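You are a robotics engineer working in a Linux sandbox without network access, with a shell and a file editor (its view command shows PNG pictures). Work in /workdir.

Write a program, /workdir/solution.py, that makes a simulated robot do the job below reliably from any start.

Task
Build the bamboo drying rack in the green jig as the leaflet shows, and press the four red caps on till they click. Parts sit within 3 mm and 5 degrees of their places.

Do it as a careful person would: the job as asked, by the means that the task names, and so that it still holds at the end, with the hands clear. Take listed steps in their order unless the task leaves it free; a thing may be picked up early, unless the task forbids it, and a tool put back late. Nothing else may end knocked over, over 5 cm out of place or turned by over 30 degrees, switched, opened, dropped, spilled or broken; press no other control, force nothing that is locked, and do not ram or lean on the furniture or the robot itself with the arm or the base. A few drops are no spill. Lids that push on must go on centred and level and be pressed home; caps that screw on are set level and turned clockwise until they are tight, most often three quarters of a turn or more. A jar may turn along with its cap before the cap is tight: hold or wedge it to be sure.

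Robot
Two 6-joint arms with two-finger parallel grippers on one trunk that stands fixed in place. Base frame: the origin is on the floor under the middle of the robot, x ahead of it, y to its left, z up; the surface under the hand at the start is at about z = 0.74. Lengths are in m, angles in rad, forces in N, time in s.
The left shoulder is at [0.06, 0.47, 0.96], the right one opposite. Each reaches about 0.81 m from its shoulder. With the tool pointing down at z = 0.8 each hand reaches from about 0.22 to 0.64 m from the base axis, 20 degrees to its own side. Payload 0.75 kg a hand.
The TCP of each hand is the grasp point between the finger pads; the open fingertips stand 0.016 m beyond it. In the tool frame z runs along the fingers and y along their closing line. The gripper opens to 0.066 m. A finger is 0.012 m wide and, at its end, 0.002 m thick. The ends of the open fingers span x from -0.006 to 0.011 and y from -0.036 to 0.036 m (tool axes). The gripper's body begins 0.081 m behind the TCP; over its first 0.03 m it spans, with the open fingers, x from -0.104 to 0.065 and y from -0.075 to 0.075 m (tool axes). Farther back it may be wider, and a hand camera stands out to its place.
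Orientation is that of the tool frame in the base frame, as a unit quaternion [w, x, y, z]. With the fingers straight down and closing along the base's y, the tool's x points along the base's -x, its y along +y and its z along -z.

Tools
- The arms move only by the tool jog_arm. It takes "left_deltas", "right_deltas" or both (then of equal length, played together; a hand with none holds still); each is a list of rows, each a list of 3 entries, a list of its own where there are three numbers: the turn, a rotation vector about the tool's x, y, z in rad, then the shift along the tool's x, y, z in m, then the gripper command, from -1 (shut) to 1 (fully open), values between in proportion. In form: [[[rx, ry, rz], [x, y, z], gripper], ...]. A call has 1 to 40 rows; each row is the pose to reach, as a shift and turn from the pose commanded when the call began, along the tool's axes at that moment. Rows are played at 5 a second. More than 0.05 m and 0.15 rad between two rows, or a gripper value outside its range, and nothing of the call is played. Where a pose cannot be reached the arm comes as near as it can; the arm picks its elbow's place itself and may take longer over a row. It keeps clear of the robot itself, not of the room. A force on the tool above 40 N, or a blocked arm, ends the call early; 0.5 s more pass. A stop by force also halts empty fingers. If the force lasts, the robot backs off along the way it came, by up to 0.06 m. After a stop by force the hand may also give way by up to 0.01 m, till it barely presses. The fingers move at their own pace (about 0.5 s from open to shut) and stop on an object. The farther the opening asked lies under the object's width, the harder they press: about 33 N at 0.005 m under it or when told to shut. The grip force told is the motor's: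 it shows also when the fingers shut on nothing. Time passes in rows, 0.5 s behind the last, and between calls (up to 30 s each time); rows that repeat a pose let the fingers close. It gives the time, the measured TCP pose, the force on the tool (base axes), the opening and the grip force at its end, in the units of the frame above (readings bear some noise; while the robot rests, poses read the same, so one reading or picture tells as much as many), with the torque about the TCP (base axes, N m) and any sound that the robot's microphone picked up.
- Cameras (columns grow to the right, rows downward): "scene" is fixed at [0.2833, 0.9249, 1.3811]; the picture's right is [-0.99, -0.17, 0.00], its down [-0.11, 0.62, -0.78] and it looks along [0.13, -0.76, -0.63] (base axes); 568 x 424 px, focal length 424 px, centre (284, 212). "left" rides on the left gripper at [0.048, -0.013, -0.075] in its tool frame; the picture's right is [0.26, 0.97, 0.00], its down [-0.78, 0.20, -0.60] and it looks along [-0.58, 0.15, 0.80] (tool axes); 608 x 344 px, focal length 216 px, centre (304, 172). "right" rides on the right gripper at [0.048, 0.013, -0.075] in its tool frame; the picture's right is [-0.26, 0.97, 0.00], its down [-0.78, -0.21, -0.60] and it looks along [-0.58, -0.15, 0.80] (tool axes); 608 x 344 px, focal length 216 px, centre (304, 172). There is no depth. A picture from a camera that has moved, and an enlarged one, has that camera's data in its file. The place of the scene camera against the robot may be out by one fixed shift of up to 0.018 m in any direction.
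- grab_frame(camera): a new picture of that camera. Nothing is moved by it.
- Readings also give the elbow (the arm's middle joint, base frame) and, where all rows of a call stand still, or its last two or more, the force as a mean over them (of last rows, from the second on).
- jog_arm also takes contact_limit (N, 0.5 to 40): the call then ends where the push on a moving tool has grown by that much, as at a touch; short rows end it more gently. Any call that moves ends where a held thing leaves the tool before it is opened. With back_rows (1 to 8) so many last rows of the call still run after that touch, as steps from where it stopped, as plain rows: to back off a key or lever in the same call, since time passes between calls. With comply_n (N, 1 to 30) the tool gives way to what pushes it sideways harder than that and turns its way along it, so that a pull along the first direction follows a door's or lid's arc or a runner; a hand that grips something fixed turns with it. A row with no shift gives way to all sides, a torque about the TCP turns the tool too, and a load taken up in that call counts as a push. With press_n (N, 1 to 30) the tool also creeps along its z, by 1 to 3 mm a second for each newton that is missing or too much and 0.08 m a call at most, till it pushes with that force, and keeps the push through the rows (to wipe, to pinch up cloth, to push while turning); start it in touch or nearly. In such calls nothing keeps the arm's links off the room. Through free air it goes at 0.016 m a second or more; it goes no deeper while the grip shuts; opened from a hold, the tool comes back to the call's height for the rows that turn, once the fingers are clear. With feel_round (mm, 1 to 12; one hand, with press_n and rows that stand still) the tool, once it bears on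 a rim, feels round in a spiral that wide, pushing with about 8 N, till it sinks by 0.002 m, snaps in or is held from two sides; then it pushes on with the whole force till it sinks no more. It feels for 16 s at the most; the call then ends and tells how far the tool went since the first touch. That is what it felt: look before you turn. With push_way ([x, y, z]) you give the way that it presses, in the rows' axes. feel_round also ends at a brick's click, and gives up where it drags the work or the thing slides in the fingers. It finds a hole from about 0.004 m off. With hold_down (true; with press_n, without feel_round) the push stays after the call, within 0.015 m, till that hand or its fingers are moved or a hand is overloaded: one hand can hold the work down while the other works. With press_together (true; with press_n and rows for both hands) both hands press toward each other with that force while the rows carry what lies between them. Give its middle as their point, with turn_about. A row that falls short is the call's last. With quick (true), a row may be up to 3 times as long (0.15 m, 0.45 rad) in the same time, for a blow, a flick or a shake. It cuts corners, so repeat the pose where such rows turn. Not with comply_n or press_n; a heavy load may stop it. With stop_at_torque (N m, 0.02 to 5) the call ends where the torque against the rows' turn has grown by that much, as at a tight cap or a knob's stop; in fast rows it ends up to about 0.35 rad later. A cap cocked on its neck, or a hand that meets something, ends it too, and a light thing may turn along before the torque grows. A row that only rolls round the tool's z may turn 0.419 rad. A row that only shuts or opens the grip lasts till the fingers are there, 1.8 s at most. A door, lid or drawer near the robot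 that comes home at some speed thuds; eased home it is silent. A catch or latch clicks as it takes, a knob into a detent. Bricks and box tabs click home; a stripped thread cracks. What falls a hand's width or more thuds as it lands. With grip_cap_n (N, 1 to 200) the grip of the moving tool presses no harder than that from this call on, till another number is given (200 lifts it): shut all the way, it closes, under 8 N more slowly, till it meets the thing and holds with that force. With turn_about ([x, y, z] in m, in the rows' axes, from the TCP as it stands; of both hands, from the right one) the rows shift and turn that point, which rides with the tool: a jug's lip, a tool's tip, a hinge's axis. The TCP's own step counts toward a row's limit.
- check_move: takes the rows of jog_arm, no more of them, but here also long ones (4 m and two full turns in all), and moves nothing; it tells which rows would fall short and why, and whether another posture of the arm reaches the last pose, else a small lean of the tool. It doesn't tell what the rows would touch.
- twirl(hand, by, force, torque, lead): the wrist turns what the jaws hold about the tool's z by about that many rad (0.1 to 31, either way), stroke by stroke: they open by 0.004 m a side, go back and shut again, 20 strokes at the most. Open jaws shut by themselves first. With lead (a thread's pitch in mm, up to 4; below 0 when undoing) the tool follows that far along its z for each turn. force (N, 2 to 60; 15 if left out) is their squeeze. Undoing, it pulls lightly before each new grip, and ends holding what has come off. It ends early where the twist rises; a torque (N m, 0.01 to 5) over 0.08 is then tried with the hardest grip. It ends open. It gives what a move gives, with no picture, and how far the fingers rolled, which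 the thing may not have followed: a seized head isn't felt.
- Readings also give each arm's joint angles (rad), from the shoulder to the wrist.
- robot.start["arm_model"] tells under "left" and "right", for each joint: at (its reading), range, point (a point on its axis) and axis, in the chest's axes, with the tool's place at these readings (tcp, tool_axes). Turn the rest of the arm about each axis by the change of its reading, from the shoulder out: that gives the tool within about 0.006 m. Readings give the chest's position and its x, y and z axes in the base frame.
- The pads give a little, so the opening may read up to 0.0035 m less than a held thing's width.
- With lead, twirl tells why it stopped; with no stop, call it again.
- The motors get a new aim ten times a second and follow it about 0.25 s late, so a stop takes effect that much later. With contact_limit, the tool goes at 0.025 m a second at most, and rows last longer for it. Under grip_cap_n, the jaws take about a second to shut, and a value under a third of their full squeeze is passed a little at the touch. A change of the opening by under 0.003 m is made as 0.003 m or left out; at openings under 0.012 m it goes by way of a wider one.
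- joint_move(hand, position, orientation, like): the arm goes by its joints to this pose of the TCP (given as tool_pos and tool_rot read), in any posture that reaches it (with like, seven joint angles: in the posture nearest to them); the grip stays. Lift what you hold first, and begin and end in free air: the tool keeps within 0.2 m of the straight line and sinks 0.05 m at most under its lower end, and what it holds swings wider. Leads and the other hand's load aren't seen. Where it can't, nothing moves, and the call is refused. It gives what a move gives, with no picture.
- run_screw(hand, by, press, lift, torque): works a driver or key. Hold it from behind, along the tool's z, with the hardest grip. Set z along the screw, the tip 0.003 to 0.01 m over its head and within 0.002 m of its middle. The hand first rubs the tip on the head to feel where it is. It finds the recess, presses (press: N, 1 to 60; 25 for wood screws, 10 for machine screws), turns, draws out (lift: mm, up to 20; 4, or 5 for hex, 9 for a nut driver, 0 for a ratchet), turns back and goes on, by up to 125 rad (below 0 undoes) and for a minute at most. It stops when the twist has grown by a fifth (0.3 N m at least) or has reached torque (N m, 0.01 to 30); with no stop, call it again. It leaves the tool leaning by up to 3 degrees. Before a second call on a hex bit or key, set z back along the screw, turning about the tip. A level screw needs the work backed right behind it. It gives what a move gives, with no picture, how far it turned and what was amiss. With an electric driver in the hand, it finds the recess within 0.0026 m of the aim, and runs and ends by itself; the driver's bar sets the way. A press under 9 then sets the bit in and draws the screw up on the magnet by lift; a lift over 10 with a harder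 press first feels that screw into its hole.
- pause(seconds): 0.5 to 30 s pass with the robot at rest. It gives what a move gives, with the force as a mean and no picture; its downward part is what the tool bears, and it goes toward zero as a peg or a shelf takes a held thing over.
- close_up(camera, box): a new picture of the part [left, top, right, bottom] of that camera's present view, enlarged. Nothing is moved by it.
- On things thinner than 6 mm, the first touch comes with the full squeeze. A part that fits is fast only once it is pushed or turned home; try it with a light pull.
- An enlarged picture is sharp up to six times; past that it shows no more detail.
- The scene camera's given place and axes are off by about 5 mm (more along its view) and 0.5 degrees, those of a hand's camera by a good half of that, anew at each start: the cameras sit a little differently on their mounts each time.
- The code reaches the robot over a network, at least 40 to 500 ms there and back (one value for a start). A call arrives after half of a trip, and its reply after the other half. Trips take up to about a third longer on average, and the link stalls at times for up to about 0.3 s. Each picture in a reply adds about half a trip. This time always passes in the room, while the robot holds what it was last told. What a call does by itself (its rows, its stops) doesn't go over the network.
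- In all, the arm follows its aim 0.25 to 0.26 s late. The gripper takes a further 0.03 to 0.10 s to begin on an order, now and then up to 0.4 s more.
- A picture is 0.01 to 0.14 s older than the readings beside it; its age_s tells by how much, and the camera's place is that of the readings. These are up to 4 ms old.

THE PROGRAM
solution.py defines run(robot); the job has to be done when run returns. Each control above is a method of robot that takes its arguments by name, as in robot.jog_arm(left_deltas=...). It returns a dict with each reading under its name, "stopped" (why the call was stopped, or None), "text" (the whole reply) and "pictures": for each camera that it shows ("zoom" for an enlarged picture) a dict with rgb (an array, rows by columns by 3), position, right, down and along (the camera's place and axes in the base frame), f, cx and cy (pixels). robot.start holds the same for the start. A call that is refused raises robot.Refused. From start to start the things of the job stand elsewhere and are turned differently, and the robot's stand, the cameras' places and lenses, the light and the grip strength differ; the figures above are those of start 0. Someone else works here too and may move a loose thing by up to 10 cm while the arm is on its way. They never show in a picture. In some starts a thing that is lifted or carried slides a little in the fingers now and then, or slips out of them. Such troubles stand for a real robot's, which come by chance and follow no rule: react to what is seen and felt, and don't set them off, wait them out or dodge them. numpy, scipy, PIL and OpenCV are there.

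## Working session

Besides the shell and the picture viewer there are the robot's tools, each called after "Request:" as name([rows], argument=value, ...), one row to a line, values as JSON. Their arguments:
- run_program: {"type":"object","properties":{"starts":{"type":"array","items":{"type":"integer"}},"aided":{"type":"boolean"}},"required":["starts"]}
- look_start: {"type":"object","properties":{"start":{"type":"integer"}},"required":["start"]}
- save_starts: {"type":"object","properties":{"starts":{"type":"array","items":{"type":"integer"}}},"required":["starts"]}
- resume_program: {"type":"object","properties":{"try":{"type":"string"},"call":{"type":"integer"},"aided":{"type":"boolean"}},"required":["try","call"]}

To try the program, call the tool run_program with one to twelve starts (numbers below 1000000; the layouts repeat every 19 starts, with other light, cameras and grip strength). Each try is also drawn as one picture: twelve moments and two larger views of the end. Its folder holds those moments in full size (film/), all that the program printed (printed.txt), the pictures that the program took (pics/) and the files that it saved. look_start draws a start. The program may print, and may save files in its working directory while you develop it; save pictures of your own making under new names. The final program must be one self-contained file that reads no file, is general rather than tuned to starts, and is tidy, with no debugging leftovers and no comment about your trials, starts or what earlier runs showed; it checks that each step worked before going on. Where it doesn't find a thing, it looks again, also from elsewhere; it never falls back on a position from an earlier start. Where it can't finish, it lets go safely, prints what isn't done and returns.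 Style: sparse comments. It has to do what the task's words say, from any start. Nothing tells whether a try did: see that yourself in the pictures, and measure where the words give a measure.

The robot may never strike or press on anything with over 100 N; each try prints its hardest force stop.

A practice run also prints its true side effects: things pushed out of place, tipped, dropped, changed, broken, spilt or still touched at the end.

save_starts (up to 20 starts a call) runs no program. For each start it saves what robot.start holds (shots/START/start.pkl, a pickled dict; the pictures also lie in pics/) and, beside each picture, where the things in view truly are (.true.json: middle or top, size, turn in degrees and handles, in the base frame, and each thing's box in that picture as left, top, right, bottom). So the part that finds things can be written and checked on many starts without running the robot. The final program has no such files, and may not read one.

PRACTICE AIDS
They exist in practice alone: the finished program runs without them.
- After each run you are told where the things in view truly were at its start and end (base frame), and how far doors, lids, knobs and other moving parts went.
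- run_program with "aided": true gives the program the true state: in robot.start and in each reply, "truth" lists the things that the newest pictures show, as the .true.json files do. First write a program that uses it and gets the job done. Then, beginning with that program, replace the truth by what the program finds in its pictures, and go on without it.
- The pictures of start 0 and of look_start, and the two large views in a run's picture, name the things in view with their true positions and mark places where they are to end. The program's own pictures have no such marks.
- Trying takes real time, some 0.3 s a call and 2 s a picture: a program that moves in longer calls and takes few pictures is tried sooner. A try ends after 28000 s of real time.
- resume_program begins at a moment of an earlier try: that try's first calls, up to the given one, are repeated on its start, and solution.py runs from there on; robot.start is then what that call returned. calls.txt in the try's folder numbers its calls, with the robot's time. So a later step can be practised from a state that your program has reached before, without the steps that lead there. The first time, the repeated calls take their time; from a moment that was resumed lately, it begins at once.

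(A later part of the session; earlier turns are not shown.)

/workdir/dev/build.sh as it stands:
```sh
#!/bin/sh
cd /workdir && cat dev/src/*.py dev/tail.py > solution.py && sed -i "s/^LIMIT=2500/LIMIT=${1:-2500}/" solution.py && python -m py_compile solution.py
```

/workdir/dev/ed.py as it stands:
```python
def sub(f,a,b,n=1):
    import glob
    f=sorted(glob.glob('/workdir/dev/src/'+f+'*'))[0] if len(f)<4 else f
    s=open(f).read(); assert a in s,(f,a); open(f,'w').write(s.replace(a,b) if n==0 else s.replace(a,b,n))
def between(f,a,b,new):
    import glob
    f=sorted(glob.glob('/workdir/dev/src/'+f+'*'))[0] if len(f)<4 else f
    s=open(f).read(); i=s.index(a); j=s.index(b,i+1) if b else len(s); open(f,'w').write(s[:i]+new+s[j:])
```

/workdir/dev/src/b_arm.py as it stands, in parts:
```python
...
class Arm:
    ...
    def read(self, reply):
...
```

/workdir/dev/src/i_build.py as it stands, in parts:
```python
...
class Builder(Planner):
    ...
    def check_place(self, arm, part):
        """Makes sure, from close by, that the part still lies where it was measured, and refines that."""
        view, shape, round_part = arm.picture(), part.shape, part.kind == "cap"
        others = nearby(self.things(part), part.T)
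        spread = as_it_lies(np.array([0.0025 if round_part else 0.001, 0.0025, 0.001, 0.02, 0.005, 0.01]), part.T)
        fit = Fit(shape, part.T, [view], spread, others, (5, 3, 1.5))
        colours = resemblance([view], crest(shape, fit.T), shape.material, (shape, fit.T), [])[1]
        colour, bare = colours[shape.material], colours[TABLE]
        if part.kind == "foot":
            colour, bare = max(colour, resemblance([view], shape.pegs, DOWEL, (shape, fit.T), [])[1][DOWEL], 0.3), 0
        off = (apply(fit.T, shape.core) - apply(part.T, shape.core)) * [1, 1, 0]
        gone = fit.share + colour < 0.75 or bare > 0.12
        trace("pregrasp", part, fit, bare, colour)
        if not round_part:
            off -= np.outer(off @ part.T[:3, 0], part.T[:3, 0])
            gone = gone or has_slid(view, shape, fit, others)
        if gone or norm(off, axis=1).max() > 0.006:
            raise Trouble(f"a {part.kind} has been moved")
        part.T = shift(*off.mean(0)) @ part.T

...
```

```bash
cd /workdir; cat dev/src/e_world.py dev/src/f_calib.py
```

```text
# ---------------------------------------------------------------- parts

class Part:
    def __init__(self, kind, T):
        self.kind, self.shape, self.T = kind, SHAPES[kind], T
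        self.seat = None

    @property
    def placed(self):
        return self.seat is not None

    @property
    def middle(self):
        return apply(self.T, [0, 0, self.shape.height / 2])


def crest(shape, T):
    """Points along the face that is up."""
    if not quarters(T):
        return shape.core
    return shape.core * [1, 0, 0] + [0, 0, 0.004] + T[2, :3] * [0, shape.bounds[1, 1] - MM, 0.003]


def resemblance(views, points, material, thing, others):
    """How many of a thing's points of that material the views show, and how well their colour fits each material."""
    P = apply(thing[1], points)
    shown, total = np.zeros(len(P)), np.zeros(OTHER + 1)
    for view in views:
        uv = view.project(P)
        depth, face = view.cast(uv, [thing])
        seen = view.shows(P) & (face == material) & (depth <= view.cast(uv, others)[0])
        total += view.likeness(view.colours(uv[None])[0])[seen].sum(0)
        shown += seen
    total[RAIL] += 0.6 * total[PALE]
    return (shown > 0).mean(), total / max(shown.sum(), 1)


def lengthwise(views, shape, T, others):
    """By how much the shape has to slide along itself for the colours to fit best."""
    points, material = (shape.pegs, DOWEL) if len(shape.pegs) else (crest(shape, T), shape.material)
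    steps = np.arange(-25, 26) * 2 * MM
    P, score = apply(T, points + steps[:, None, None] * [1, 0, 0]), -20 * np.abs(steps)
    for view in views:
        uv = view.project(P)
        in_front = view.cast(uv.reshape(-1, 2), others)[0].reshape(len(steps), -1) > apply(inv(view.T), P)[..., 2] - 2 * MM
        score += (view.shows(P) * in_front * (view.likeness(view.colours(uv))[..., material] - 0.3)).sum(1)
    return steps[score.argmax()]


def hollow(views, T):
    """Whether the end that should be a cap's top shows the hole."""
    for view in views:
        if unit(view.T[:3, 3] - T[:3, 3]) @ T[:3, 2] > 0.2 and view.shows(apply(T, [0, 0, 0.018])):
            rings = apply(T, [circle(0, radius, 0.018)[0] for radius in (0.002, 0.006)])
            inner, outer = np.median(view.colours(view.project(rings))[..., 0], axis=1)
            trace("hollow", inner, outer)
            if inner < 0.7 * outer:
                return True
    return False


def best_views(views, shape, T, count):
    """Views that show the shape large, from above and from different sides."""
    P = apply(T, shape.core)
    sights = unit(np.array([view.T[:3, 3] - T[:3, 3] for view in views]))
    worth = np.array([view.shows(P) * np.sqrt(view.f) / norm(view.T[:3, 3] - T[:3, 3]) for view in views])
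    worth *= sights[:, 2:] ** 4
    chosen, covered = [], np.zeros(len(P))
    while len(chosen) < count and worth.any():
        i = int((np.sqrt(covered + worth) - np.sqrt(covered)).sum(1).argmax())
        chosen.append(views[i])
        covered += worth[i]
        worth *= np.minimum(norm(sights - sights[i], axis=1, keepdims=True) / 0.3 + 0.02, 1) ** 2
        worth[i] = 0
    return chosen


def nearby(things, T, radius=0.3):
    return [(shape, S) for shape, S in things if norm(S[:2, 3] - T[:2, 3]) < radius]


def loose_spread(kind, height):
    if kind == "cap":
        return np.array([0.01, 0.01, height, 1e-3, 1e-3, 0.5])
    roll = 0.3 if kind in THIN else 0.1 if kind == "foot" else 5 * height
    return np.array([0.015, 0.01, height, roll, 8 * height, 0.06])


def as_it_lies(spread, T):
    return spread[[0, 2, 1, 3, 5, 4]] if quarters(T) % 2 else spread


def stands_out(views, shape, T, others):
    """False where it is as bright beside the part as on it, as on a sheet of paper."""
    for side in (-1, 1):
        ratios = []
        for view in best_views(views, shape, T, 3):
            on = view.project(apply(T, crest(shape, T)))
            beside = view.project(apply(lying(T, shape, 0), shape.core * [1, 0, 1] + [0, side * 0.019, 0]))
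            use = view.clear(on) & view.clear(beside) & (view.cast(beside, others + [(shape, T)])[1] == TABLE)
            light = view.colours(np.array([on, beside]))[:, use, 1] + 1
            ratios += list(light[1] / light[0])
        if len(ratios) > 10 and np.median(ratios) > 0.85:
            return False
    return True


def best_fit(kind, guess, views, others, slack, height):
    """Tries the part as guessed, then slid along, leaning and tipped over."""
    shape, spread = SHAPES[kind], loose_spread(kind, height)
    level = np.minimum(spread, [1, 1, 1, 0.01, 0.003, 1])

    def better(best, T, spread, roll=0.0, gain=0.03, kept=0.8, reaches=(9, 5, 2.5, 1.5)):
        if best and best.share + gain > 0.97:
            return best
        fit = Fit(shape, T, views, as_it_lies(spread, T), others, reaches, rolled(T, shape, roll), slack)
        return fit if not best or fit.share > best.share + gain and fit.support > kept * best.support else best

    guess = lying(guess, shape, quarters(guess))
    best = better(better(None, guess, level), guess, level, reaches=(3, 1.5, 1.5))
    if kind == "cap":
        upright = lying(guess, shape, 0)
        tipped = [upright] + [lying(upright @ pose(rz(k * np.pi / 4)), shape, 1) for k in range(4)]
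    else:
        slid = guess @ shift((inv(guess) @ best.T)[0, 3] + lengthwise(views, shape, best.T, others))
        if norm((slid - best.T)[:2, 3] @ guess[:2, 0]) > 3 * MM:
            best, first = better(best, slid, level, kept=0.9), best
            guess = guess if best is first else slid
        for roll in {"rail": (0,), "foot": (0, -0.3, 0.3)}.get(kind, (0, -0.7, 0.7)):
            best = better(best, guess, spread, roll)
        tipped = [lying(guess, shape, turns) for turns in ((0, 1) if kind in THIN else (0, 1, -1))
                       if turns != quarters(guess)]
    for T in tipped:
        best = better(best, T, spread, gain=0.08, kept=0.7)
    return best


def confirm(kind, guess, views, others, slack, height):
    """Fits a part near the guess, whose height is as doubtful as given; gives its pose if the views bear it out."""
    shape, others = SHAPES[kind], nearby(others, guess)
    views = best_views(views, shape, guess, 3)
    if not views:
        return None
    best = best_fit(kind, guess, views, others, slack, height)
    T = best.T
    shown, colours = resemblance(views, crest(shape, T), shape.material, (shape, T), others)
    colour = colours[shape.material]
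    trace("confirm", kind, best, shown, colour)
    good = shown > 0.5 and best.share > 0.4 and (colour + best.share > 1.15 or best.share > 0.8 and colour > 0.12)
    if kind == "foot":
        pegs = resemblance(views, shape.pegs, DOWEL, (shape, T), others)[1][DOWEL]
        good = shown > 0.5 and pegs > 0.3 and best.share + pegs + min(colour, 0.4) > 1.4
    if kind == "cap" and hollow(views, T) or kind in THIN and T[2, 2] < -0.5:
        T = rolled(T, shape, np.pi)
    return T if good else None


def has_slid(view, shape, fit, others):
    """Whether the shape suits the view much better somewhere else along its own length."""
    if fit.share > 0.88:
        return False
    spread = as_it_lies(np.array([0.005, 0.0025, 0.001, 0.02, 0.005, 0.01]), fit.T)
    slid = (Fit(shape, fit.T @ shift(sign * x), [view], spread, others, (5, 2, 1.5))
            for x in np.arange(0.02, 0.105, 0.008) for sign in (-1, 1))
    slid = list(slid); trace("slid", fit, slid)
    return any(other.share > fit.share + 0.12 and other.support > fit.support for other in slid)


def candidates(chart, kind, table):
    shape = SHAPES[kind]
    evidence = chart.evidence(shape.material)
    if kind == "cap":
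        score, turned = chart.rectangles(evidence, 0.017, 0.017, 0.022, [0])
    else:
        score, turned = chart.rectangles(evidence, shape.length, 0.02, 0.014, np.arange(-90, 90, 3) * DEG)
    for _ in range(COUNTS[kind] + 4):
        at = np.unravel_index(score.argmax(), score.shape)
        if score[at] < (0.76 if kind == "cap" else 0.3):
            break
        T = pose(rz(turned[at]), np.r_[chart.points[at][:2], table + 0.009 * (kind in THIN)])
        trace("candidate", kind, T, score[at])
        local = np.abs(apply(inv(T), chart.points))
        score[(local[..., 0] < max(0.7 * shape.length, 0.018)) & (local[..., 1] < 0.018)] = -1
        yield T


def settled(shape, T, things):
    """The pose in which the shape comes to rest if it is let down on the things, no lower than T."""
    flat, x = pose(rz(heading(T)), T[:3, 3]), np.linspace(-0.5, 0.5, 41) * shape.length
    z = np.arange(0.001, 0.08, 0.002)
    P = apply(flat, np.stack(np.meshgrid(x, [-0.008, 0, 0.008], z, indexing="ij"), -1).reshape(-1, 3))
    solid = np.any([other.distance(apply(inv(S), P)) < 0 for other, S in things], axis=0)
    ground = (solid.reshape(len(x), 3, -1) * (z + 0.001)).max((1, 2))
    slopes = np.linspace(-0.4, 0.4, 81) * (shape.length > 0.1)
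    heights = (ground - slopes[:, None] * x).max(1)
    i = (heights + 0.005 * np.abs(slopes)).argmin()
    return flat @ pose(ry(-np.arctan(slopes[i])), (0, 0, heights[i]))


def overlap(A, B, kind):
    x, y, _ = np.abs(apply(inv(A), B[:3, 3]))
    return x < SHAPES[kind].length / 2 + 0.005 and y < 0.014


def roll_of(T):
    return np.arctan2(T[2, 1], T[2, 2])


def rolled(T, shape, angle):
    """The pose turned about the shape's own long axis."""
    return T @ shift(z=shape.height / 2) @ pose(rx(angle)) @ shift(z=-shape.height / 2)


def quarters(T):
    """By how many quarter turns about its long axis a part has tipped over."""
    roll = roll_of(T)
    return 0 if abs(roll) < 60 * DEG else 2 if abs(roll) > 135 * DEG else int(np.sign(roll))


def lying(T, shape, turns):
    """The pose in which the shape lies on the same ground, tipped over by so many quarter turns."""
    rise = (shape.bounds[1, 1] - shape.height / 2) * (turns % 2 - quarters(T) % 2)
    return shift(z=rise) @ rolled(T, shape, turns * np.pi / 2 - roll_of(T))

# ---------------------------------------------------------------- looking

FREE_SPREAD = np.r_[[0.03] * 3, [0.1] * 3]


def tool_turn(yaw, lean=0.0, roll=0.0):
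    """Fingers down, leaning toward the heading yaw; the hand's camera looks that way too."""
    return rz(yaw) @ rx(roll) @ ry(-lean) @ DOWN


class Eyes:
    """Finds the jig, calibrates both arms on it and chooses where to look from."""

    def __init__(self, robot):
        self.robot = robot
        self.arms = {hand: Arm(robot, hand) for hand in HANDS}
        self.table = 0.74
        self.jig = None
        self.sightings = []

    def nearest_arm(self, point):
        return min(self.arms.values(), key=lambda arm: norm(arm.shoulder - point))

    def park(self, arm):
        spot = arm.shoulder + [0.24, arm.side * 0.02, 0.1]
        if norm(arm.tool[:3, 3] - spot) > 0.04:
            self.travel(arm, pose(DOWN, spot), self.table + 0.16)

    def take_over(self, arm):
        self.park(self.arms["right" if arm.hand == "left" else "left"])

    def travel(self, arm, goal, height, pace=0.035):
        """Moves to the goal, no lower than the height on the way."""
        here, goals = arm.tool, []
        if norm(goal[:2, 3] - here[:2, 3]) > 0.03 or norm(rotvec(goal[:3, :3] @ here[:3, :3].T)) > 0.3:
            goals = [arm.raised(T, height) for T in (here, goal) if T[2, 3] < height - 0.005]
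        arm.move(*goals, goal, pace=pace)

    def viewpoint(self, arm, target, yaw, lean, distance, sight=(-0.33, 0, 0.94)):
        """The tool pose from which the camera sees the target in that direction, or None."""
        R = tool_turn(yaw, lean)
        T = pose(R, target - R @ (unit(np.array(sight)) * distance + arm.mount[:3, 3]))
        behind = self.jig is not None and T[0, 3] > self.jig[0, 3] + 0.16
        if T[2, 3] < self.table + 0.11 or T[0, 3] < 0.2 or behind or arm.side * T[1, 3] < -0.12:
            return None
        return T if arm.posture(T) is not None and arm.stretch(T) < arm.span - 0.02 else None

    def frame(self, arm, points, margin=14):
        """A picture enlarged on the points."""
        first = self.robot.start["pictures"][arm.hand]
        size = np.array(first["rgb"].shape[1::-1])
        X = apply(inv(arm.tool @ arm.lens()), points)
        X = X[X[:, 2] > 0.02]
        if not len(X):
            return arm.picture()
        uv = first["f"] * X[:, :2] / X[:, 2:] + [first["cx"], first["cy"]]
        lo, hi = np.clip(uv.min(0) - margin, 0, size), np.clip(uv.max(0) + margin, 0, size)
        share = max(((hi - lo) / size).max(), 0.2)
        if share > 0.9:
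            return arm.picture()
        lo = np.clip((lo + hi - share * size) / 2, 0, size * (1 - share))
        return arm.picture(np.r_[lo, lo + share * size])

    def spot_jig(self, view):
        """How well and where the view shows the plate, whatever its colour cast."""
        found = []
        for view.tint in TINTS:
            chart = Chart((0.0, -0.9), (1.0, 1.8), self.table + PLATE_HEIGHT, 0.008)
            chart.add(view)
            score, turned = chart.rectangles(chart.evidence(PLATE), 0.23, 0.31, 0.03, np.arange(-90, 90, 3) * DEG)
            at = np.unravel_index(score.argmax(), score.shape)
            found.append((score[at], pose(rz(turned[at]), chart.points[at])))
        return max(found, key=lambda f: f[0])

    def find_jig(self):
        best = 0.3
        for arm in self.arms.values():
            for y in (0.15, 0.35, 0):
                self.take_over(arm)
                self.travel(arm, pose(DOWN, (0.3, arm.side * y, self.table + 0.33)), self.table + 0.2)
                score, T = self.spot_jig(arm.picture())
                trace("spot", score, T)
                if score > best:
                    best, self.jig = score, T
                if best > 0.5:
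                    return
        if self.jig is None:
            raise Missing("the green jig was not found")

    def sight_jig(self, view, guess, reaches):
        """Measures the jig's pose in the view, and the camera's colour cast on its plate."""
        grid = np.linspace(-0.09, 0.09, 15)
        uv = view.project(apply(guess, [(x, y, 0) for x in grid for y in grid]))
        colour = view.colours(uv[None])[0, view.clear(uv)].clip(1)
        if len(colour) < 30:
            return None
        view.tint = PLATE_COLOUR / np.median(colour / colour[:, 1:2], axis=0)
        fit = Fit(JIG, guess, [view], FREE_SPREAD, reaches=reaches)
        if fit.share < 0.6 or fit.support < 100:
            return None
        floor = np.diag(np.r_[[0.15 * MM] * 3, [0.03 * DEG] * 3] ** 2)
        return view, inv(view.T) @ fit.T, np.linalg.cholesky(np.linalg.inv(fit.covariance + floor)).T

    def adjust(self):
        """Solves for the jig's pose and both arms' errors from all sightings."""
        arms = list(self.arms.values())

        def unpack(v):
            cals = {arm.hand: CAL_MEAN + CAL_SPREAD * v[4 + 16 * i:20 + 16 * i] for i, arm in enumerate(arms)}
            return pose(rz(v[3] / 100), v[:3] / 100), cals

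        def misses(v):
            jig, cals = unpack(v)
            out = [v[4:]]
            for view, seen, weight in self.sightings:
                cal = cals[view.arm.hand]
                e = weight @ untwist(inv(jig) @ view.tool(cal) @ view.arm.lens(cal) @ seen)
                out.append(e * (1 + e @ e / 25) ** -0.25)
            return np.concatenate(out)

        v = np.concatenate([100 * self.jig[:3, 3], [100 * heading(self.jig)]]
                           + [(arm.cal - CAL_MEAN) / CAL_SPREAD for arm in arms])
        result = least_squares(misses, v, max_nfev=8, ftol=1e-3)
        self.jig, cals = unpack(result.x)
        for arm in arms:
            arm.cal = cals[arm.hand]
            arm.tint = np.median([view.tint for view, *_ in self.sightings if view.arm is arm] or [arm.tint], axis=0)
        self.table = self.jig[2, 3] - PLATE_HEIGHT
        trace("adjust", self, result)

    def calibration_poses(self, arm, count):
        random = np.random.default_rng(0)
        options = []
        for _ in range(1500):
            yaw, lean = -arm.side * random.uniform(-0.6, 2.0), random.uniform(-0.45, 0.6)
            target = apply(self.jig, np.r_[random.uniform(-0.04, 0.04, 2), 0])
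            T = self.viewpoint(arm, target, yaw, lean, random.uniform(0.22, 0.55), (-0.42, random.uniform(-0.1, 0.1), 0.9))
            if T is not None:
                options.append((T, arm.posture(T) * [2, 1.5, 1.5, 1.5, 1, 0.7], norm(T[:3, 3] - target)))
            if len(options) == 120:
                break
        if not options:
            raise Trouble("the jig is out of sight")
        chosen = [min(options, key=lambda o: abs(o[2] - 0.3) + norm(rotvec(o[0][:3, :3] @ DOWN)) / 5)]
        while len(chosen) < count:
            chosen.append(max(options, key=lambda o: min(norm(o[1] - c[1]) for c in chosen) / (0.15 + o[2])))
        tour = [chosen.pop(0)]
        while chosen:
            tour.append(chosen.pop(int(np.argmin([norm(c[1] - tour[-1][1]) for c in chosen]))))
        return [T for T, _, _ in tour]

    def calibrate(self):
        corners = np.array([(x, y, 0) for x in (-0.115, 0.115) for y in (-0.155, 0.155)])
        views = []
        for arm in sorted(self.arms.values(), key=lambda a: norm(a.shoulder - self.jig[:3, 3])):
            self.take_over(arm)
            seen = 0
            for T in self.calibration_poses(arm, 12):
                self.travel(arm, T, self.table + 0.12)
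                view = self.frame(arm, apply(self.jig, corners), 14 if seen > 1 else 45)
                views.append(view)
                sighting = self.sight_jig(view, self.jig, (12, 6, 3, 1.5)) if seen else None
                sighting = sighting or self.sight_jig(view, self.spot_jig(view)[1], (25, 15, 8, 4, 2, 1.5))
                if sighting:
                    self.sightings.append(sighting)
                    seen += 1
                    if seen in (1, 2, 4, 7):
                        self.adjust()
            if seen < 4:
                raise Trouble(f"the {arm.hand} camera could not make out the jig")
        self.adjust()
        for view in views:
            view.update()
        self.sightings = [s for s in (self.sight_jig(view, self.jig, (3, 1.5)) for view in views) if s]
        self.adjust()
```

```bash
cd /workdir; cat dev/src/c_shapes.py dev/src/d_colour.py dev/src/e_vision.py
```

```text
# ---------------------------------------------------------------- shapes

TABLE, PLATE, WALL, FOOT, RAIL, PALE, COVER, CAP, FINGER, DOWEL, OTHER = range(11)
SHADED = 16
HALF_WIDTH = 0.012
DOWEL_X, HOLE_X, NOTCH_PITCH = 0.075, 0.122, 0.042
PLATE_HEIGHT = 0.012


def box(xs, ys, zs, material):
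    lo, hi = np.sort(np.array([xs, ys, zs]) * MM, axis=1).T
    return lo, hi, material


def circle(x, radius, z, n=24):
    a = np.arange(n) * 2 * np.pi / n
    out = np.c_[np.cos(a), np.sin(a), 0 * a]
    return out * radius + [x, 0, z], np.cross([0, 0, 1], out)


class Shape:
    """Boxes and upright pins (x, radius, bottom, top, rounding of the top, material); the origin is under the middle."""

    def __init__(self, name, boxes=(), pins=(), holes=(), nodes=(), step=3 * MM):
        self.name, self.pins = name, pins
        self.lo, self.hi, self.materials = (np.array([b[k] for b in boxes]) for k in range(3))
        if boxes:
            self.length, self.height = 2 * self.hi[:, 0].max(), self.hi[:, 2].max()
            self.material = boxes[0][2]
        else:
            self.length, self.height, self.material = 2 * pins[0][1], pins[0][3], pins[0][5]
        edges = [self.box_edge(lo, hi, axis, a, b, step)
                 for lo, hi, _ in boxes for axis in range(3) for a in (0, 1) for b in (0, 1)]
        edges += [circle(x, r, z0, 40) for x, r, z0, *_ in pins if not boxes]
        self.edges = [np.vstack(e) for e in zip(*edges)]
        ends = [(x + s * r, s * r, z) for x, r, z0, z1, _, _ in pins for s, z in ((-1, z0), (1, z1))]
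        ends = np.array(ends + [corner for b in boxes for corner in b[:2]])
        self.bounds = np.array([ends.min(0), ends.max(0)])
        self.core = np.array([(x, y, min(self.height, 0.018) - 0.001) for y in (-0.004, 0.004)
                              for x in np.linspace(-0.5, 0.5, 20) * (self.length - 0.012)])
        self.pegs = np.array([(x, 0, z) for x, _, z0, z1, _, _ in pins if boxes
                              for z in np.linspace(z0 + 0.015, z1 - 0.004, 4)]).reshape(-1, 3)
        across = np.linspace(-9 * MM, 9 * MM, 10)
        self.holes = [circle(x, 4.8 * MM, self.height) for x in holes]
        self.nodes = [(np.c_[x + 0 * across, across, self.height + 0 * across], np.tile([0.0, 1, 0], (10, 1)))
                      for x in nodes]

    @staticmethod
    def box_edge(lo, hi, axis, a, b, step):
        size = hi[axis] - lo[axis]
        n = max(2, int(size / (step if size > 0.03 else step / 1.5)))
        P = np.empty((n, 3))
        P[:, axis] = lo[axis] + size * (np.arange(n) + 0.5) / n
        P[:, (axis + 1) % 3] = (lo, hi)[a][(axis + 1) % 3]
        P[:, (axis + 2) % 3] = (lo, hi)[b][(axis + 2) % 3]
        return P, np.tile(np.eye(3)[axis], (n, 1))

    def outline(self, eye):
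        """Edge points with their directions, as seen from the eye."""
        edges = [self.edges]
        for x, r, z0, z1, rounding, _ in self.pins:
            to_eye = eye - [x, 0, z1 - rounding]
            slant = np.arccos(min(1, r / norm(to_eye[:2])))
            turns = np.arctan2(to_eye[1], to_eye[0]) + np.linspace(slant, 2 * np.pi - slant, int(r / 0.00036))
            out = np.c_[np.cos(turns), np.sin(turns), 0 * turns]
            rise = np.linspace(z0 + MM, z1 - rounding, 12)[:, None] * [0, 0, 1] + [x, 0, 0]
            edges += [(rise + r * side, np.tile([0.0, 0, 1], (len(rise), 1))) for side in out[[0, -1]]]
            away, above = out @ to_eye - (r - rounding), to_eye[2]
            up = np.arctan2(above, away) - np.arccos(np.minimum(rounding / np.hypot(away, above), 1))
            crest = out * (r - rounding + rounding * np.cos(up))[:, None] + [x, 0, z1 - rounding]
            crest[:, 2] += rounding * np.sin(up)
            edges.append((crest, unit(np.gradient(crest, axis=0))))
        return [np.vstack(e) for e in zip(*edges)]

    def may_hit(self, eye, rays):
        with np.errstate(divide="ignore", invalid="ignore"):
            a, b = (self.bounds[:, None] - eye) / rays
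        return np.maximum(a, b).min(1) >= np.minimum(a, b).max(1)

    def cast(self, eye, rays, up):
        """Depth and material of the first hit of each ray, and whether that is a steep face, which lies in shade."""
        depths, shaded, materials = [], [], list(self.materials)
        with np.errstate(divide="ignore", invalid="ignore"):
            if materials:
                a, b = (self.lo - eye) / rays[:, None], (self.hi - eye) / rays[:, None]
                entry = np.minimum(a, b)
                near, far = entry.max(2), np.maximum(a, b).min(2)
                depths = list(np.where((far >= near) & (near > 0), near, np.inf).T)
                shaded = list(np.take_along_axis(-np.sign(rays) * up < 0.55, entry.argmax(2), 1).T)
            for x, r, z0, z1, rounding, material in self.pins:
                depths.append(pin_depth(eye - [x, 0, z0], rays, r, z1 - z0, rounding))
                shaded.append(np.zeros(len(rays), bool))
                materials.append(material)
        first, each = np.argmin(depths, axis=0), np.arange(len(rays))
        return np.array(depths)[first, each], np.array(materials)[first], np.array(shaded)[first, each]

    def distance(self, P):
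        """Signed distance of each point to the shape."""
        gaps = []
        if len(self.materials):
            d = np.maximum(self.lo - P[:, None], P[:, None] - self.hi)
            gaps = list((norm(np.maximum(d, 0), axis=2) + np.minimum(d.max(2), 0)).T)
        for x, r, z0, z1, _, _ in self.pins:
            d = np.c_[np.hypot(P[:, 0] - x, P[:, 1]) - r, np.maximum(z0 - P[:, 2], P[:, 2] - z1)]
            gaps.append(norm(np.maximum(d, 0), axis=1) + np.minimum(d.max(1), 0))
        return np.min(gaps, axis=0)


def pin_depth(eye, rays, radius, height, rounding):
    a, b = (rays[:, :2] ** 2).sum(1), rays[:, :2] @ eye[:2]
    root = np.sqrt(b * b - a * (eye[:2] @ eye[:2] - radius ** 2))
    c, d = -eye[2] / rays[:, 2], (height - eye[2]) / rays[:, 2]
    near, far = np.maximum((-b - root) / a, np.minimum(c, d)), np.minimum((-b + root) / a, np.maximum(c, d))
    depth = np.where((far >= near) & (near > 0), near, np.inf)
    open_rays = np.flatnonzero(np.isfinite(depth))
    for _ in range(8):
        P = eye + rays[open_rays] * depth[open_rays, None]
        beyond = np.maximum(1 - (radius - rounding) / norm(P[:, :2], axis=1, keepdims=True), 0)
        out = np.c_[P[:, :2] * beyond, np.maximum(P[:, 2] - height + rounding, 0)]
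        gap, closing = norm(out, axis=1) - rounding, -(unit(out) * rays[open_rays]).sum(1)
        depth[open_rays] += np.where(gap < 1e-6, 0, np.where(closing > 0, gap / closing, np.inf))
        open_rays = open_rays[(gap >= 1e-6) & (closing > 0)]
    return depth


def jig_shape():
    boxes = [box((-114.7, 114.7), (-154.7, 154.7), (-12, 0), PLATE)]
    for s in (-1, 1):
        for y in (-122, 122):
            boxes.append(box((s * 100.8, s * 106.8), (y - 18.8, y + 18.8), (0, 6), WALL))
            boxes += [box((s * 45, s * 100.8), (y + t * 12.8, y + t * 18.8), (0, 6), WALL) for t in (-1, 1)]
    return Shape("jig", boxes, step=4 * MM)


def rail_shape():
    edges = [-140] + [42 * k + s * 12.8 for k in range(-2, 3) for s in (-1, 1)] + [140]
    teeth = [box(edges[i:i + 2], (-12, 12), (8, 16), RAIL) for i in range(0, 12, 2)]
    return Shape("rail", [box((-140, 140), (-12, 12), (0, 8), RAIL)] + teeth, holes=(-HOLE_X, HOLE_X))


JIG = jig_shape()
SHAPES = {
    "foot": Shape("foot", [box((-100, 100), (-12, 12), (0, 18), FOOT)],
                  [(x, 0.004, 0.018, 0.054, 0.003, DOWEL) for x in (-DOWEL_X, DOWEL_X)]),
    "rail": rail_shape(),
    "slat": Shape("slat", [box((-100, 100), (-12, 12), (0, 8), PALE)], nodes=(-0.035, 0.035)),
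    "cover": Shape("cover", [box((-140, 140), (-12, 12), (0, 8), COVER)], holes=(-HOLE_X, HOLE_X), nodes=(-0.06, 0.06)),
    "cap": Shape("cap", pins=[(0, 0.0095, 0, 0.018, 0.002, CAP)]),
}
COUNTS = {"foot": 2, "rail": 2, "slat": 5, "cover": 2, "cap": 4}
THIN = ("slat", "cover")
# Where the parts belong in the jig's frame, in the leaflet's order.
SEATS = ([("foot", shift(y=y)) for y in (-HOLE_X, HOLE_X)]
         + [("rail", pose(rz(np.pi / 2), (x, 0, 0.018))) for x in (DOWEL_X, -DOWEL_X)]
         + [("slat", shift(0, k * NOTCH_PITCH, 0.026)) for k in (2, 1, 0, -1, -2)]
         + [("cover", pose(rz(np.pi / 2), (x, 0, 0.034))) for x in (DOWEL_X, -DOWEL_X)]
         + [("cap", shift(x, y, 0.042)) for y in (HOLE_X, -HOLE_X) for x in (DOWEL_X, -DOWEL_X)])

# Hulls of a finger's blade and knuckle in the tool frame, y counted from its pad.
FINGER_HULLS = [np.array(hull) * MM for hull in (
    [(s * x, y, z) for s in (-1, 1) for x, y, z in ((6, 0, 16), (6, 2.5, 16), (15, 24, -24), (18, 1.5, -50))],
    [(x, y, z) for y in (2, 34) for x, z in ((-19, -48), (-22, -62), (14, -24), (21, -30), (26, -42), (24, -62))])]



# ---------------------------------------------------------------- colours

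PLATE_COLOUR = np.array([0.75, 1, 0.77])
TINTS = np.exp([(red, 0, blue) for red in np.arange(-2, 3) * 0.12 for blue in np.arange(-2, 3) * 0.1])
# Material; mean and spread of log red/green, log blue/green and log green; how the two ratios go together.
COLOURS = [
    (TABLE, (0.23, -0.29, 4.4), (0.02, 0.026, 0.4), -0.2),
    (TABLE, (0.26, -0.33, 4.2), (0.024, 0.03, 0.6), -0.4),
    (PLATE, (-0.27, -0.24, 4.7), (0.045, 0.025, 0.5), 0.5),
    (WALL, (0.19, -0.22, 4.1), (0.035, 0.035, 0.45), -0.4),
    (FOOT, (0.335, -0.42, 4.3), (0.034, 0.06, 0.45), -0.7),
    (RAIL, (0.26, -0.62, 4.7), (0.03, 0.09, 0.4), -0.6),
    (PALE, (0.19, -0.45, 4.9), (0.028, 0.045, 0.35), -0.6),
    (PALE, (0.1, -0.35, 5.42), (0.06, 0.07, 0.09), -0.8),
    (PALE, (0.02, -0.2, 5.55), (0.05, 0.1, 0.04), 0),
    (COVER, (-0.02, -0.63, 4.85), (0.028, 0.11, 0.4), 0.3),
    (CAP, (0.96, -0.21, 4.1), (0.16, 0.07, 0.5), 0),
    (CAP, (0.58, -0.1, 4.95), (0.13, 0.04, 0.16), -0.5),
    (FINGER, (0.03, -0.07, 3.7), (0.04, 0.05, 0.55), -0.4),
]


def likeness(rgb, tint):
    """How likely each colour is to be each material; the tint undoes the camera's colour cast."""
    c = (rgb * tint + 8).astype(np.float32)
    light = np.log(c[..., 1])
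    red, blue = np.log(c[..., 0]) - light, np.log(c[..., 2]) - light
    grain = (1.5 / c[..., 1]) ** 2
    like = np.zeros(light.shape + (OTHER + 1,), np.float32)
    like[..., OTHER] = 4
    for material, mean, spread, link in COLOURS:
        a, b = red - mean[0], blue - mean[1]
        aa, bb, ab = spread[0] ** 2 + grain, spread[1] ** 2 + grain, link * spread[0] * spread[1]
        det = aa * bb - ab * ab
        far = (a * a * bb + b * b * aa - 2 * a * b * ab) / det + ((light - mean[2]) / spread[2]) ** 2
        like[..., material] += (1 + far / 7) ** -5 / np.sqrt(det) / spread[2]
    like /= like.sum(-1, keepdims=True)
    like[..., DOWEL] = like[..., PALE] + like[..., RAIL]
    return like

# ---------------------------------------------------------------- pictures

PLAIN = 0.04


def camera_pose(picture):
    return pose(square(np.array([picture["right"], picture["down"], picture["along"]]).T), picture["position"])


def unhidden(lens, gap, f, centre, size):
    """The pixels that the fingers leave free."""
    free = np.ones(size[::-1], np.uint8)
    for side in (-1, 1):
        for hull in FINGER_HULLS:
            X = apply(inv(lens), (hull + [0, gap / 2, 0]) * [1, side, 1])
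            outline = cv2.convexHull((f * X[:, :2] / np.maximum(X[:, 2:], 1e-3) + centre).astype(np.int32))
            cv2.fillConvexPoly(free, outline, 0)
            cv2.polylines(free, [outline], True, 0, int(2 + f / 70))
    return free


class View:
    """A picture with its camera's true pose and the pixels that the fingers leave free."""

    def __init__(self, picture, arm=None):
        self.rgb, self.arm = np.asarray(picture["rgb"]), arm
        self.f, self.centre = picture["f"], np.array([picture["cx"], picture["cy"]]) - 0.5
        self.size = np.array(self.rgb.shape[1::-1])
        self.T = camera_pose(picture)
        self.free, self.tint = np.ones(self.rgb.shape[:2], np.uint8), np.ones(3)
        if arm:
            self.q = arm.solve(self.T @ inv(arm.mount), arm.q)[0]
            self.load, self.gap = arm.load(self.q), arm.gap
            self.update()
        trace("view", self)

    def tool(self, cal=None):
        return self.arm.fk(self.q + self.arm.bend(self.load, self.arm.cal if cal is None else cal))

    def update(self):
        self.T, self.tint = self.tool() @ self.arm.lens(), self.arm.tint
        self.free = unhidden(self.arm.lens(), self.gap, self.f, self.centre, self.size)

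    def likeness(self, rgb):
        return likeness(rgb, self.tint)

    def pixels(self, X):
        return self.f * X[..., :2] / np.maximum(X[..., 2:], 1e-3) + self.centre

    def project(self, P):
        return self.pixels(apply(inv(self.T), P))

    def rays(self, uv):
        return np.c_[(uv - self.centre) / self.f, np.ones(len(uv))] @ self.T[:3, :3].T

    def clear(self, uv):
        inside = ((uv >= 1) & (uv < self.size - 2)).all(-1)
        ij = np.where(inside[..., None], uv + 0.5, 0).astype(int)
        return inside & (self.free[ij[..., 1], ij[..., 0]] > 0)

    def shows(self, P):
        X = apply(inv(self.T), P)
        return self.clear(self.pixels(X)) & (X[..., 2] > 0.02)

    def colours(self, uv):
        return cv2.remap(self.rgb, uv.astype(np.float32), None, cv2.INTER_LINEAR,
                         borderMode=cv2.BORDER_REPLICATE).astype(np.float32)

    def cast(self, uv, things):
        """What each pixel should show: its depth, and its material plus SHADED on a steep face."""
        rays = self.rays(uv)
        depth, face = np.full(len(uv), np.inf), np.full(len(uv), TABLE)
        for shape, T in things:
            eye, local = apply(inv(T), self.T[:3, 3]), rays @ T[:3, :3]
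            near = np.flatnonzero(shape.may_hit(eye, local))
            if len(near):
                d, material, shaded = shape.cast(eye, local[near], T[2, :3])
                face[near] = np.where(d < depth[near], material + SHADED * shaded, face[near])
                depth[near] = np.minimum(d, depth[near])
        return depth, face


def visible(view, P, D, T, things):
    """Those edge points that show in the view, with their pixels and the normals there."""
    X = apply(inv(view.T) @ T, P)
    uv = view.pixels(X)
    keep = np.flatnonzero((X[:, 2] > 0.02) & view.clear(uv))
    keep = keep[view.cast(uv[keep], things)[0] > X[keep, 2] - 0.6 * MM]
    along = unit(view.project(apply(T, P[keep] + 1e-4 * D[keep])) - uv[keep])
    return P[keep], uv[keep], along[:, ::-1] * [-1, 1], view.f / X[keep, 2]


def profiles(view, uv, normal, reach):
    s = np.arange(-reach - 3, reach + 3.01, 0.5)
    grid = uv[:, None] + normal[:, None] * s[:, None]
    along = normal[:, None, ::-1] * [-1, 1]
    return s[6:-6], sum(view.colours(grid + k * along) for k in (-1, 0, 1)) / 3, view.clear(grid)


def peaks(s, score, strength, least):
    """Where each row of the score is highest, refined on the strength."""
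    rows = np.arange(len(score))
    crest = np.zeros(score.shape, bool)
    crest[:, 1:-1] = (strength[:, 1:-1] >= strength[:, :-2]) & (strength[:, 1:-1] >= strength[:, 2:])
    score = score * crest
    j = np.clip((score * np.exp(-0.5 * (s / s[-1]) ** 2)).argmax(1), 1, len(s) - 2)
    a, b, c = (strength[rows, j + k] for k in (-1, 0, 1))
    return s[j] + 0.25 * np.clip((a - c) / (a - 2 * b + c - 1e-6), -2, 2), score[rows, j] > least


def match_outline(view, shape, T, things, reach):
    P, uv, normal, scale = visible(view, *shape.outline(apply(inv(T), view.T[:3, 3])), T, things)
    if not len(P):
        return P, uv, normal, np.zeros(0, bool)
    pixels = int(np.clip(reach * np.median(scale), 3, 45))
    offsets = np.array([-pixels - 2.5, -2.5, -0.25, 0.25, 2.5, pixels + 2.5])
    probes = (uv + normal * offsets[:, None, None]).reshape(-1, 2)
    depth, face = (a.reshape(6, -1) for a in view.cast(probes, things))
    own = np.abs(depth - view.f / scale) < 0.7 * MM + 3 / scale
    alone = view.cast(probes[2 * len(P):4 * len(P)], [(shape, T)])[0].reshape(2, -1)
    own[2:4] |= np.isfinite(alone) & (alone <= depth[2:4]) & np.isinf(alone[::-1])
    rank = own * (1 + (face < SHADED) + 2 * np.isin(face, (PLATE, PALE, DOWEL)))
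    rank[(face == PLATE) & (shape is JIG)] = 5
    flip = rank[3] > rank[2]
    level = apply(inv(T), view.T[:3, 3] + view.rays(probes) * np.minimum(depth, 9).reshape(-1, 1))[:, 2].reshape(6, -1)
    face, level = np.where(flip, face[::-1], face), np.where(flip, level[::-1], level)
    normal = np.where(flip[:, None], -normal, normal)
    inner, outer = face[2], face[3]
    crease = outer == inner + SHADED
    keep = (inner != outer) & (face[1] == inner) & (rank[2:4].max(0) > 0) & (inner != TABLE)
    keep &= (inner < SHADED) | (face[0] == inner) & (outer != inner - SHADED)
    keep &= np.where(crease, level[3] < P[:, 2], face[4] % SHADED == outer % SHADED)
    keep &= view.clear(uv + 3 * normal) & view.clear(uv - 3 * normal)
    P, uv, normal, inner, crease = P[keep], uv[keep], normal[keep], inner[keep], crease[keep]
    if not len(P):
        return P, uv, normal, np.zeros(0, bool)
    s, colour, clear = profiles(view, uv, normal, pixels)
    like = view.likeness(colour)
    mine = np.take_along_axis(like, inner[:, None, None] % SHADED, 2)[..., 0]
    light = np.log(colour[..., 1] + 10)
    slope = norm(colour[:, 8:-4] - colour[:, 4:-8], axis=2) / (norm(colour[:, 6:-6], axis=2) + 30)
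    darker = np.clip((light[:, 1:-11] - light[:, 11:-1]) / 0.4, 0, 1) * crease[:, None]
    differs = np.maximum(1 - mine[:, 11:-1], darker) - like[:, 11:-1, FINGER]
    brown = like[:, 1:-11, [TABLE, FOOT, DOWEL]].sum(2) * np.isin(inner, (FOOT, DOWEL))[:, None]
    plain = 0.4 * np.minimum(brown, 1) * np.clip(slope / PLAIN - 1, 0, 1)
    fits = np.maximum(mine[:, 1:-11] * differs, plain) * clear[:, 1:-11] * clear[:, 11:-1]
    at, good = peaks(s, np.sqrt(slope) * fits * (fits > 0.15), slope, 0.04)
    use = good | (inner < SHADED)
    return P[use], (uv + normal * at[:, None])[use], normal[use], good[use]


def match_mark(view, mark, is_hole, T, things, reach):
    """Matches the rim of a hole or the dark line of a bamboo node."""
    P, uv, normal, scale = visible(view, *mark, T, things)
    if len(P) < 5 or scale.min() < 1200:
        return P[:0], uv[:0], normal[:0], np.zeros(0, bool)
    if is_hole:
        middle = view.project(apply(T, mark[0].mean(0)))
        normal = normal * np.sign(((uv - middle) * normal).sum(1))[:, None]
    s, colour, clear = profiles(view, uv, normal, int(np.clip(reach * np.median(scale), 3, 20)))
    light = np.log(colour[..., 1] + 10)
    if is_hole:
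        strength = light[:, 8:-4] - light[:, 4:-8]
        strength = strength * colour[:, 6:-6, 1] / colour[..., 1].max(1, keepdims=True).clip(1)
    else:
        light = cv2.GaussianBlur(light, (0, 0), max(0.8, np.median(scale) * 0.8 * MM), sigmaY=0.01)
        strength = np.minimum(light[:, :-12], light[:, 12:]) - light[:, 6:-6]
    at, good = peaks(s, strength * clear[:, 6:-6], strength, 0.08 if is_hole else 0.025)
    use = good | clear[:, len(s) // 2:len(s) // 2 + 13].all(1) & (not is_hole)
    return P[use], (uv + normal * at[:, None])[use], normal[use], good[use]


class Fit:
    """The pose of a shape that best explains some views, given a guess and its spread along the shape's axes.

    The spread is that of the pivot. Each camera may be off by the slack, and its edges may bleed a little.
    Riders move with the shape, others only hide it.
    """

    def __init__(self, shape, guess, views, spread, others=(), reaches=(6, 3, 1.5, 1), start=None,
                 slack=0.01 * MM, riders=(), pivot=(0, 0, 0)):
        pieces = [(shape, np.eye(4))] + [(rider, inv(guess) @ T) for rider, T in riders]
        prior = np.diag(np.r_[spread, [slack, slack, slack, 0.4] * len(views)] ** -2)
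        lever = np.eye(len(prior))
        lever[:3, 3:6] = np.cross(np.eye(3), pivot).T
        prior = lever.T @ prior @ lever
        self.T = guess if start is None else start
        errors = np.zeros((len(views), 4))
        for reach in np.array(reaches) * MM:
            matches = [self.match(view, pieces, shift(*error[:3]) @ self.T, list(others), reach)
                       for view, error in zip(views, errors)]
            for step in range(5):
                H, g = prior.copy(), -prior @ np.r_[untwist(inv(guess) @ self.T), errors.ravel()]
                self.support = 0
                for i, (view, (P, uv, normal, bleed, _)) in enumerate(zip(views, matches)):
                    M = inv(view.T) @ shift(*errors[i, :3]) @ self.T
                    X = apply(M, P)
                    miss = ((uv - view.pixels(X)) * normal).sum(1) - bleed * errors[i, 3]
                    scale = view.f / X[:, 2]
                    push = np.c_[normal, -(normal * X[:, :2]).sum(1) / X[:, 2]] * scale[:, None] @ M[:3, :3]
                    J = np.zeros((len(P), len(prior)))
                    J[:, :6] = np.c_[push, np.cross(P, push)]
                    J[:, 6 + 4 * i:10 + 4 * i] = np.c_[push @ self.T[:3, :3].T, bleed]
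                    noise = np.hypot(0.4, 0.15 * MM * scale)
                    width = np.maximum(1.5 * noise, reach * scale * 0.55 ** (step + 1))
                    w = 1 / (1 + (miss / width) ** 2) ** 2 / noise ** 2 / (1 + len(P) / 40)
                    H += J.T @ (J * w[:, None])
                    g += J.T @ (w * miss)
                    self.support += (np.abs(miss) < 2.5 * noise).sum()
                change = np.linalg.solve(H, g)
                self.T = self.T @ twist(change[:6])
                errors += change[6:].reshape(-1, 4)
        self.share = self.support / max(sum(m[4] for m in matches), 1)
        self.covariance = np.linalg.inv(H)[:6, :6]
        trace("fit", self, pieces, views, matches, errors)

    @staticmethod
    def match(view, pieces, T, others, reach):
        things, found = [(shape, T @ offset) for shape, offset in pieces], []
        for i, (shape, offset) in enumerate(pieces):
            everything = things + others
            kinds = [(match_outline(view, *things[i], everything, reach), 1)]
            if reach < 6 * MM:
                kinds += [(match_mark(view, mark, True, things[i][1], everything, reach), -1) for mark in shape.holes]
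                kinds += [(match_mark(view, mark, False, things[i][1], everything, reach), 0) for mark in shape.nodes]
            found += [(apply(offset, P), uv, normal, np.full(len(P), bleed), good) for (P, uv, normal, good), bleed in kinds]
        *columns, good = (np.concatenate(column) for column in zip(*found))
        return *(column[good] for column in columns), len(good)


class Chart:
    """What the views show on a level plane: the likeness to each material, cell by cell."""

    def __init__(self, corner, size, z, cell):
        self.corner, self.cell = np.array(corner), cell
        i, j = np.mgrid[:int(size[0] / cell), :int(size[1] / cell)]
        self.points = np.dstack([corner[0] + i * cell, corner[1] + j * cell, z + 0 * i])
        self.sum = np.zeros(i.shape + (OTHER + 1,), np.float32)
        self.weight = np.zeros(i.shape, np.float32)

    def add(self, view):
        X = apply(inv(view.T), self.points)
        uv = view.pixels(X)
        seen = view.clear(uv) & (X[..., 2] > 0.02)
        sight = view.T[:3, 3] - self.points[seen]
        steep = np.clip(sight[:, 2] / norm(sight, axis=1), 0, 1)
        like = view.likeness(view.colours(uv)[seen])
        weight = (np.minimum(view.f / X[seen, 2] / 500, 2) * steep ** 2) ** 2 * (1 - 0.9 * like[:, FINGER])
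        self.sum[seen] += like * weight[:, None]
        self.weight[seen] += weight

    def evidence(self, *materials):
        return (2 * self.sum[..., list(materials)].sum(2) - self.weight) / (self.weight + 0.01)

    def rectangles(self, evidence, length, width, rim, turns):
        """For each cell, the best match with a rectangle that has a rim of something else, and its heading."""
        n = int((np.hypot(length, width) / 2 + rim) / self.cell) + 2
        x, y = np.mgrid[-n:n + 1, -n:n + 1] * self.cell
        best, turned = np.full(evidence.shape, -9.0), np.zeros(evidence.shape)
        for a in turns:
            out = np.maximum(np.abs(x * np.cos(a) + y * np.sin(a)) - length / 2,
                             np.abs(y * np.cos(a) - x * np.sin(a)) - width / 2)
            inside, around = out < 0, (out > rim / 4) & (out < rim)
            kernel = (inside / inside.sum() - around / around.sum()).astype(np.float32) / 2
            score = cv2.filter2D(evidence, -1, kernel, borderType=cv2.BORDER_CONSTANT)
            turned[score > best] = a
            best = np.maximum(best, score)
        return best, turned
```

```bash
cd /workdir; python - <<'E'
exec(open('dev/ed.py').read())
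sub('i_',"gone = fit.share + colour < 0.75 or bare > 0.12\n","gone = fit.share + colour < 0.75 or bare > 0.12 and fit.share < 0.88\n")
E
cp -r dev/src dev/src_042; dev/build.sh; cat dev/ev.sh; cat dev/lg.sh; ls
```

```text
#!/bin/sh
# unusual events of runs
for r in "$@"; do echo "== $r"; /workdir/dev/lg.sh $r 0 9000 | grep -E "PRINT|VERIFY .* False|LOOSE (10|5)|TEXT stopped|SURVEY|press .*gap 0.0 $" | sed "s/SURVEY {.*'foot': \(.\), 'rail': \(.\), 'slat': \(.\), 'cover': \(.\), 'cap': \(.\)}/SURVEY \1\2\3\4\5/; s/the commanded.*//; s/ roll.*pitch.*//; s/ mm .* deg//" | cut -c1-100 | awk '{printf "%s | ", $0} END{print ""}'
awk '/ anchor /{a++} /PECK .* stirred/{n++} /PECK .* in left/{printf "%s%d ", substr($4,1,2), n; n=0} END{print ""}' /workdir/runs/$r/log.txt; done
#!/bin/sh
# usage: lg.sh RUN [from call] [to call] [extra grep -v pattern]
f=/workdir/runs/$1/log.txt
awk -v a=${2:-0} -v b=${3:-99999} '{n=substr($2,2)+0; if(n>=a&&n<=b) print}' $f | grep -v "${4:-  lower}" | awk '{ if($3=="confirm"){buf[n++]=$0} else { if($3!="SURVEY") for(i=0;i<n;i++) print buf[i]; n=0; print } }' | sed 's/^ *[0-9.]* //; s/  */ /g; s/\[ /[/g; s/\["\(left\|right\) joints allow.*//' | cut -c1-170
__pycache__
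dev
pics
runs
shots
solution.py
start0
```

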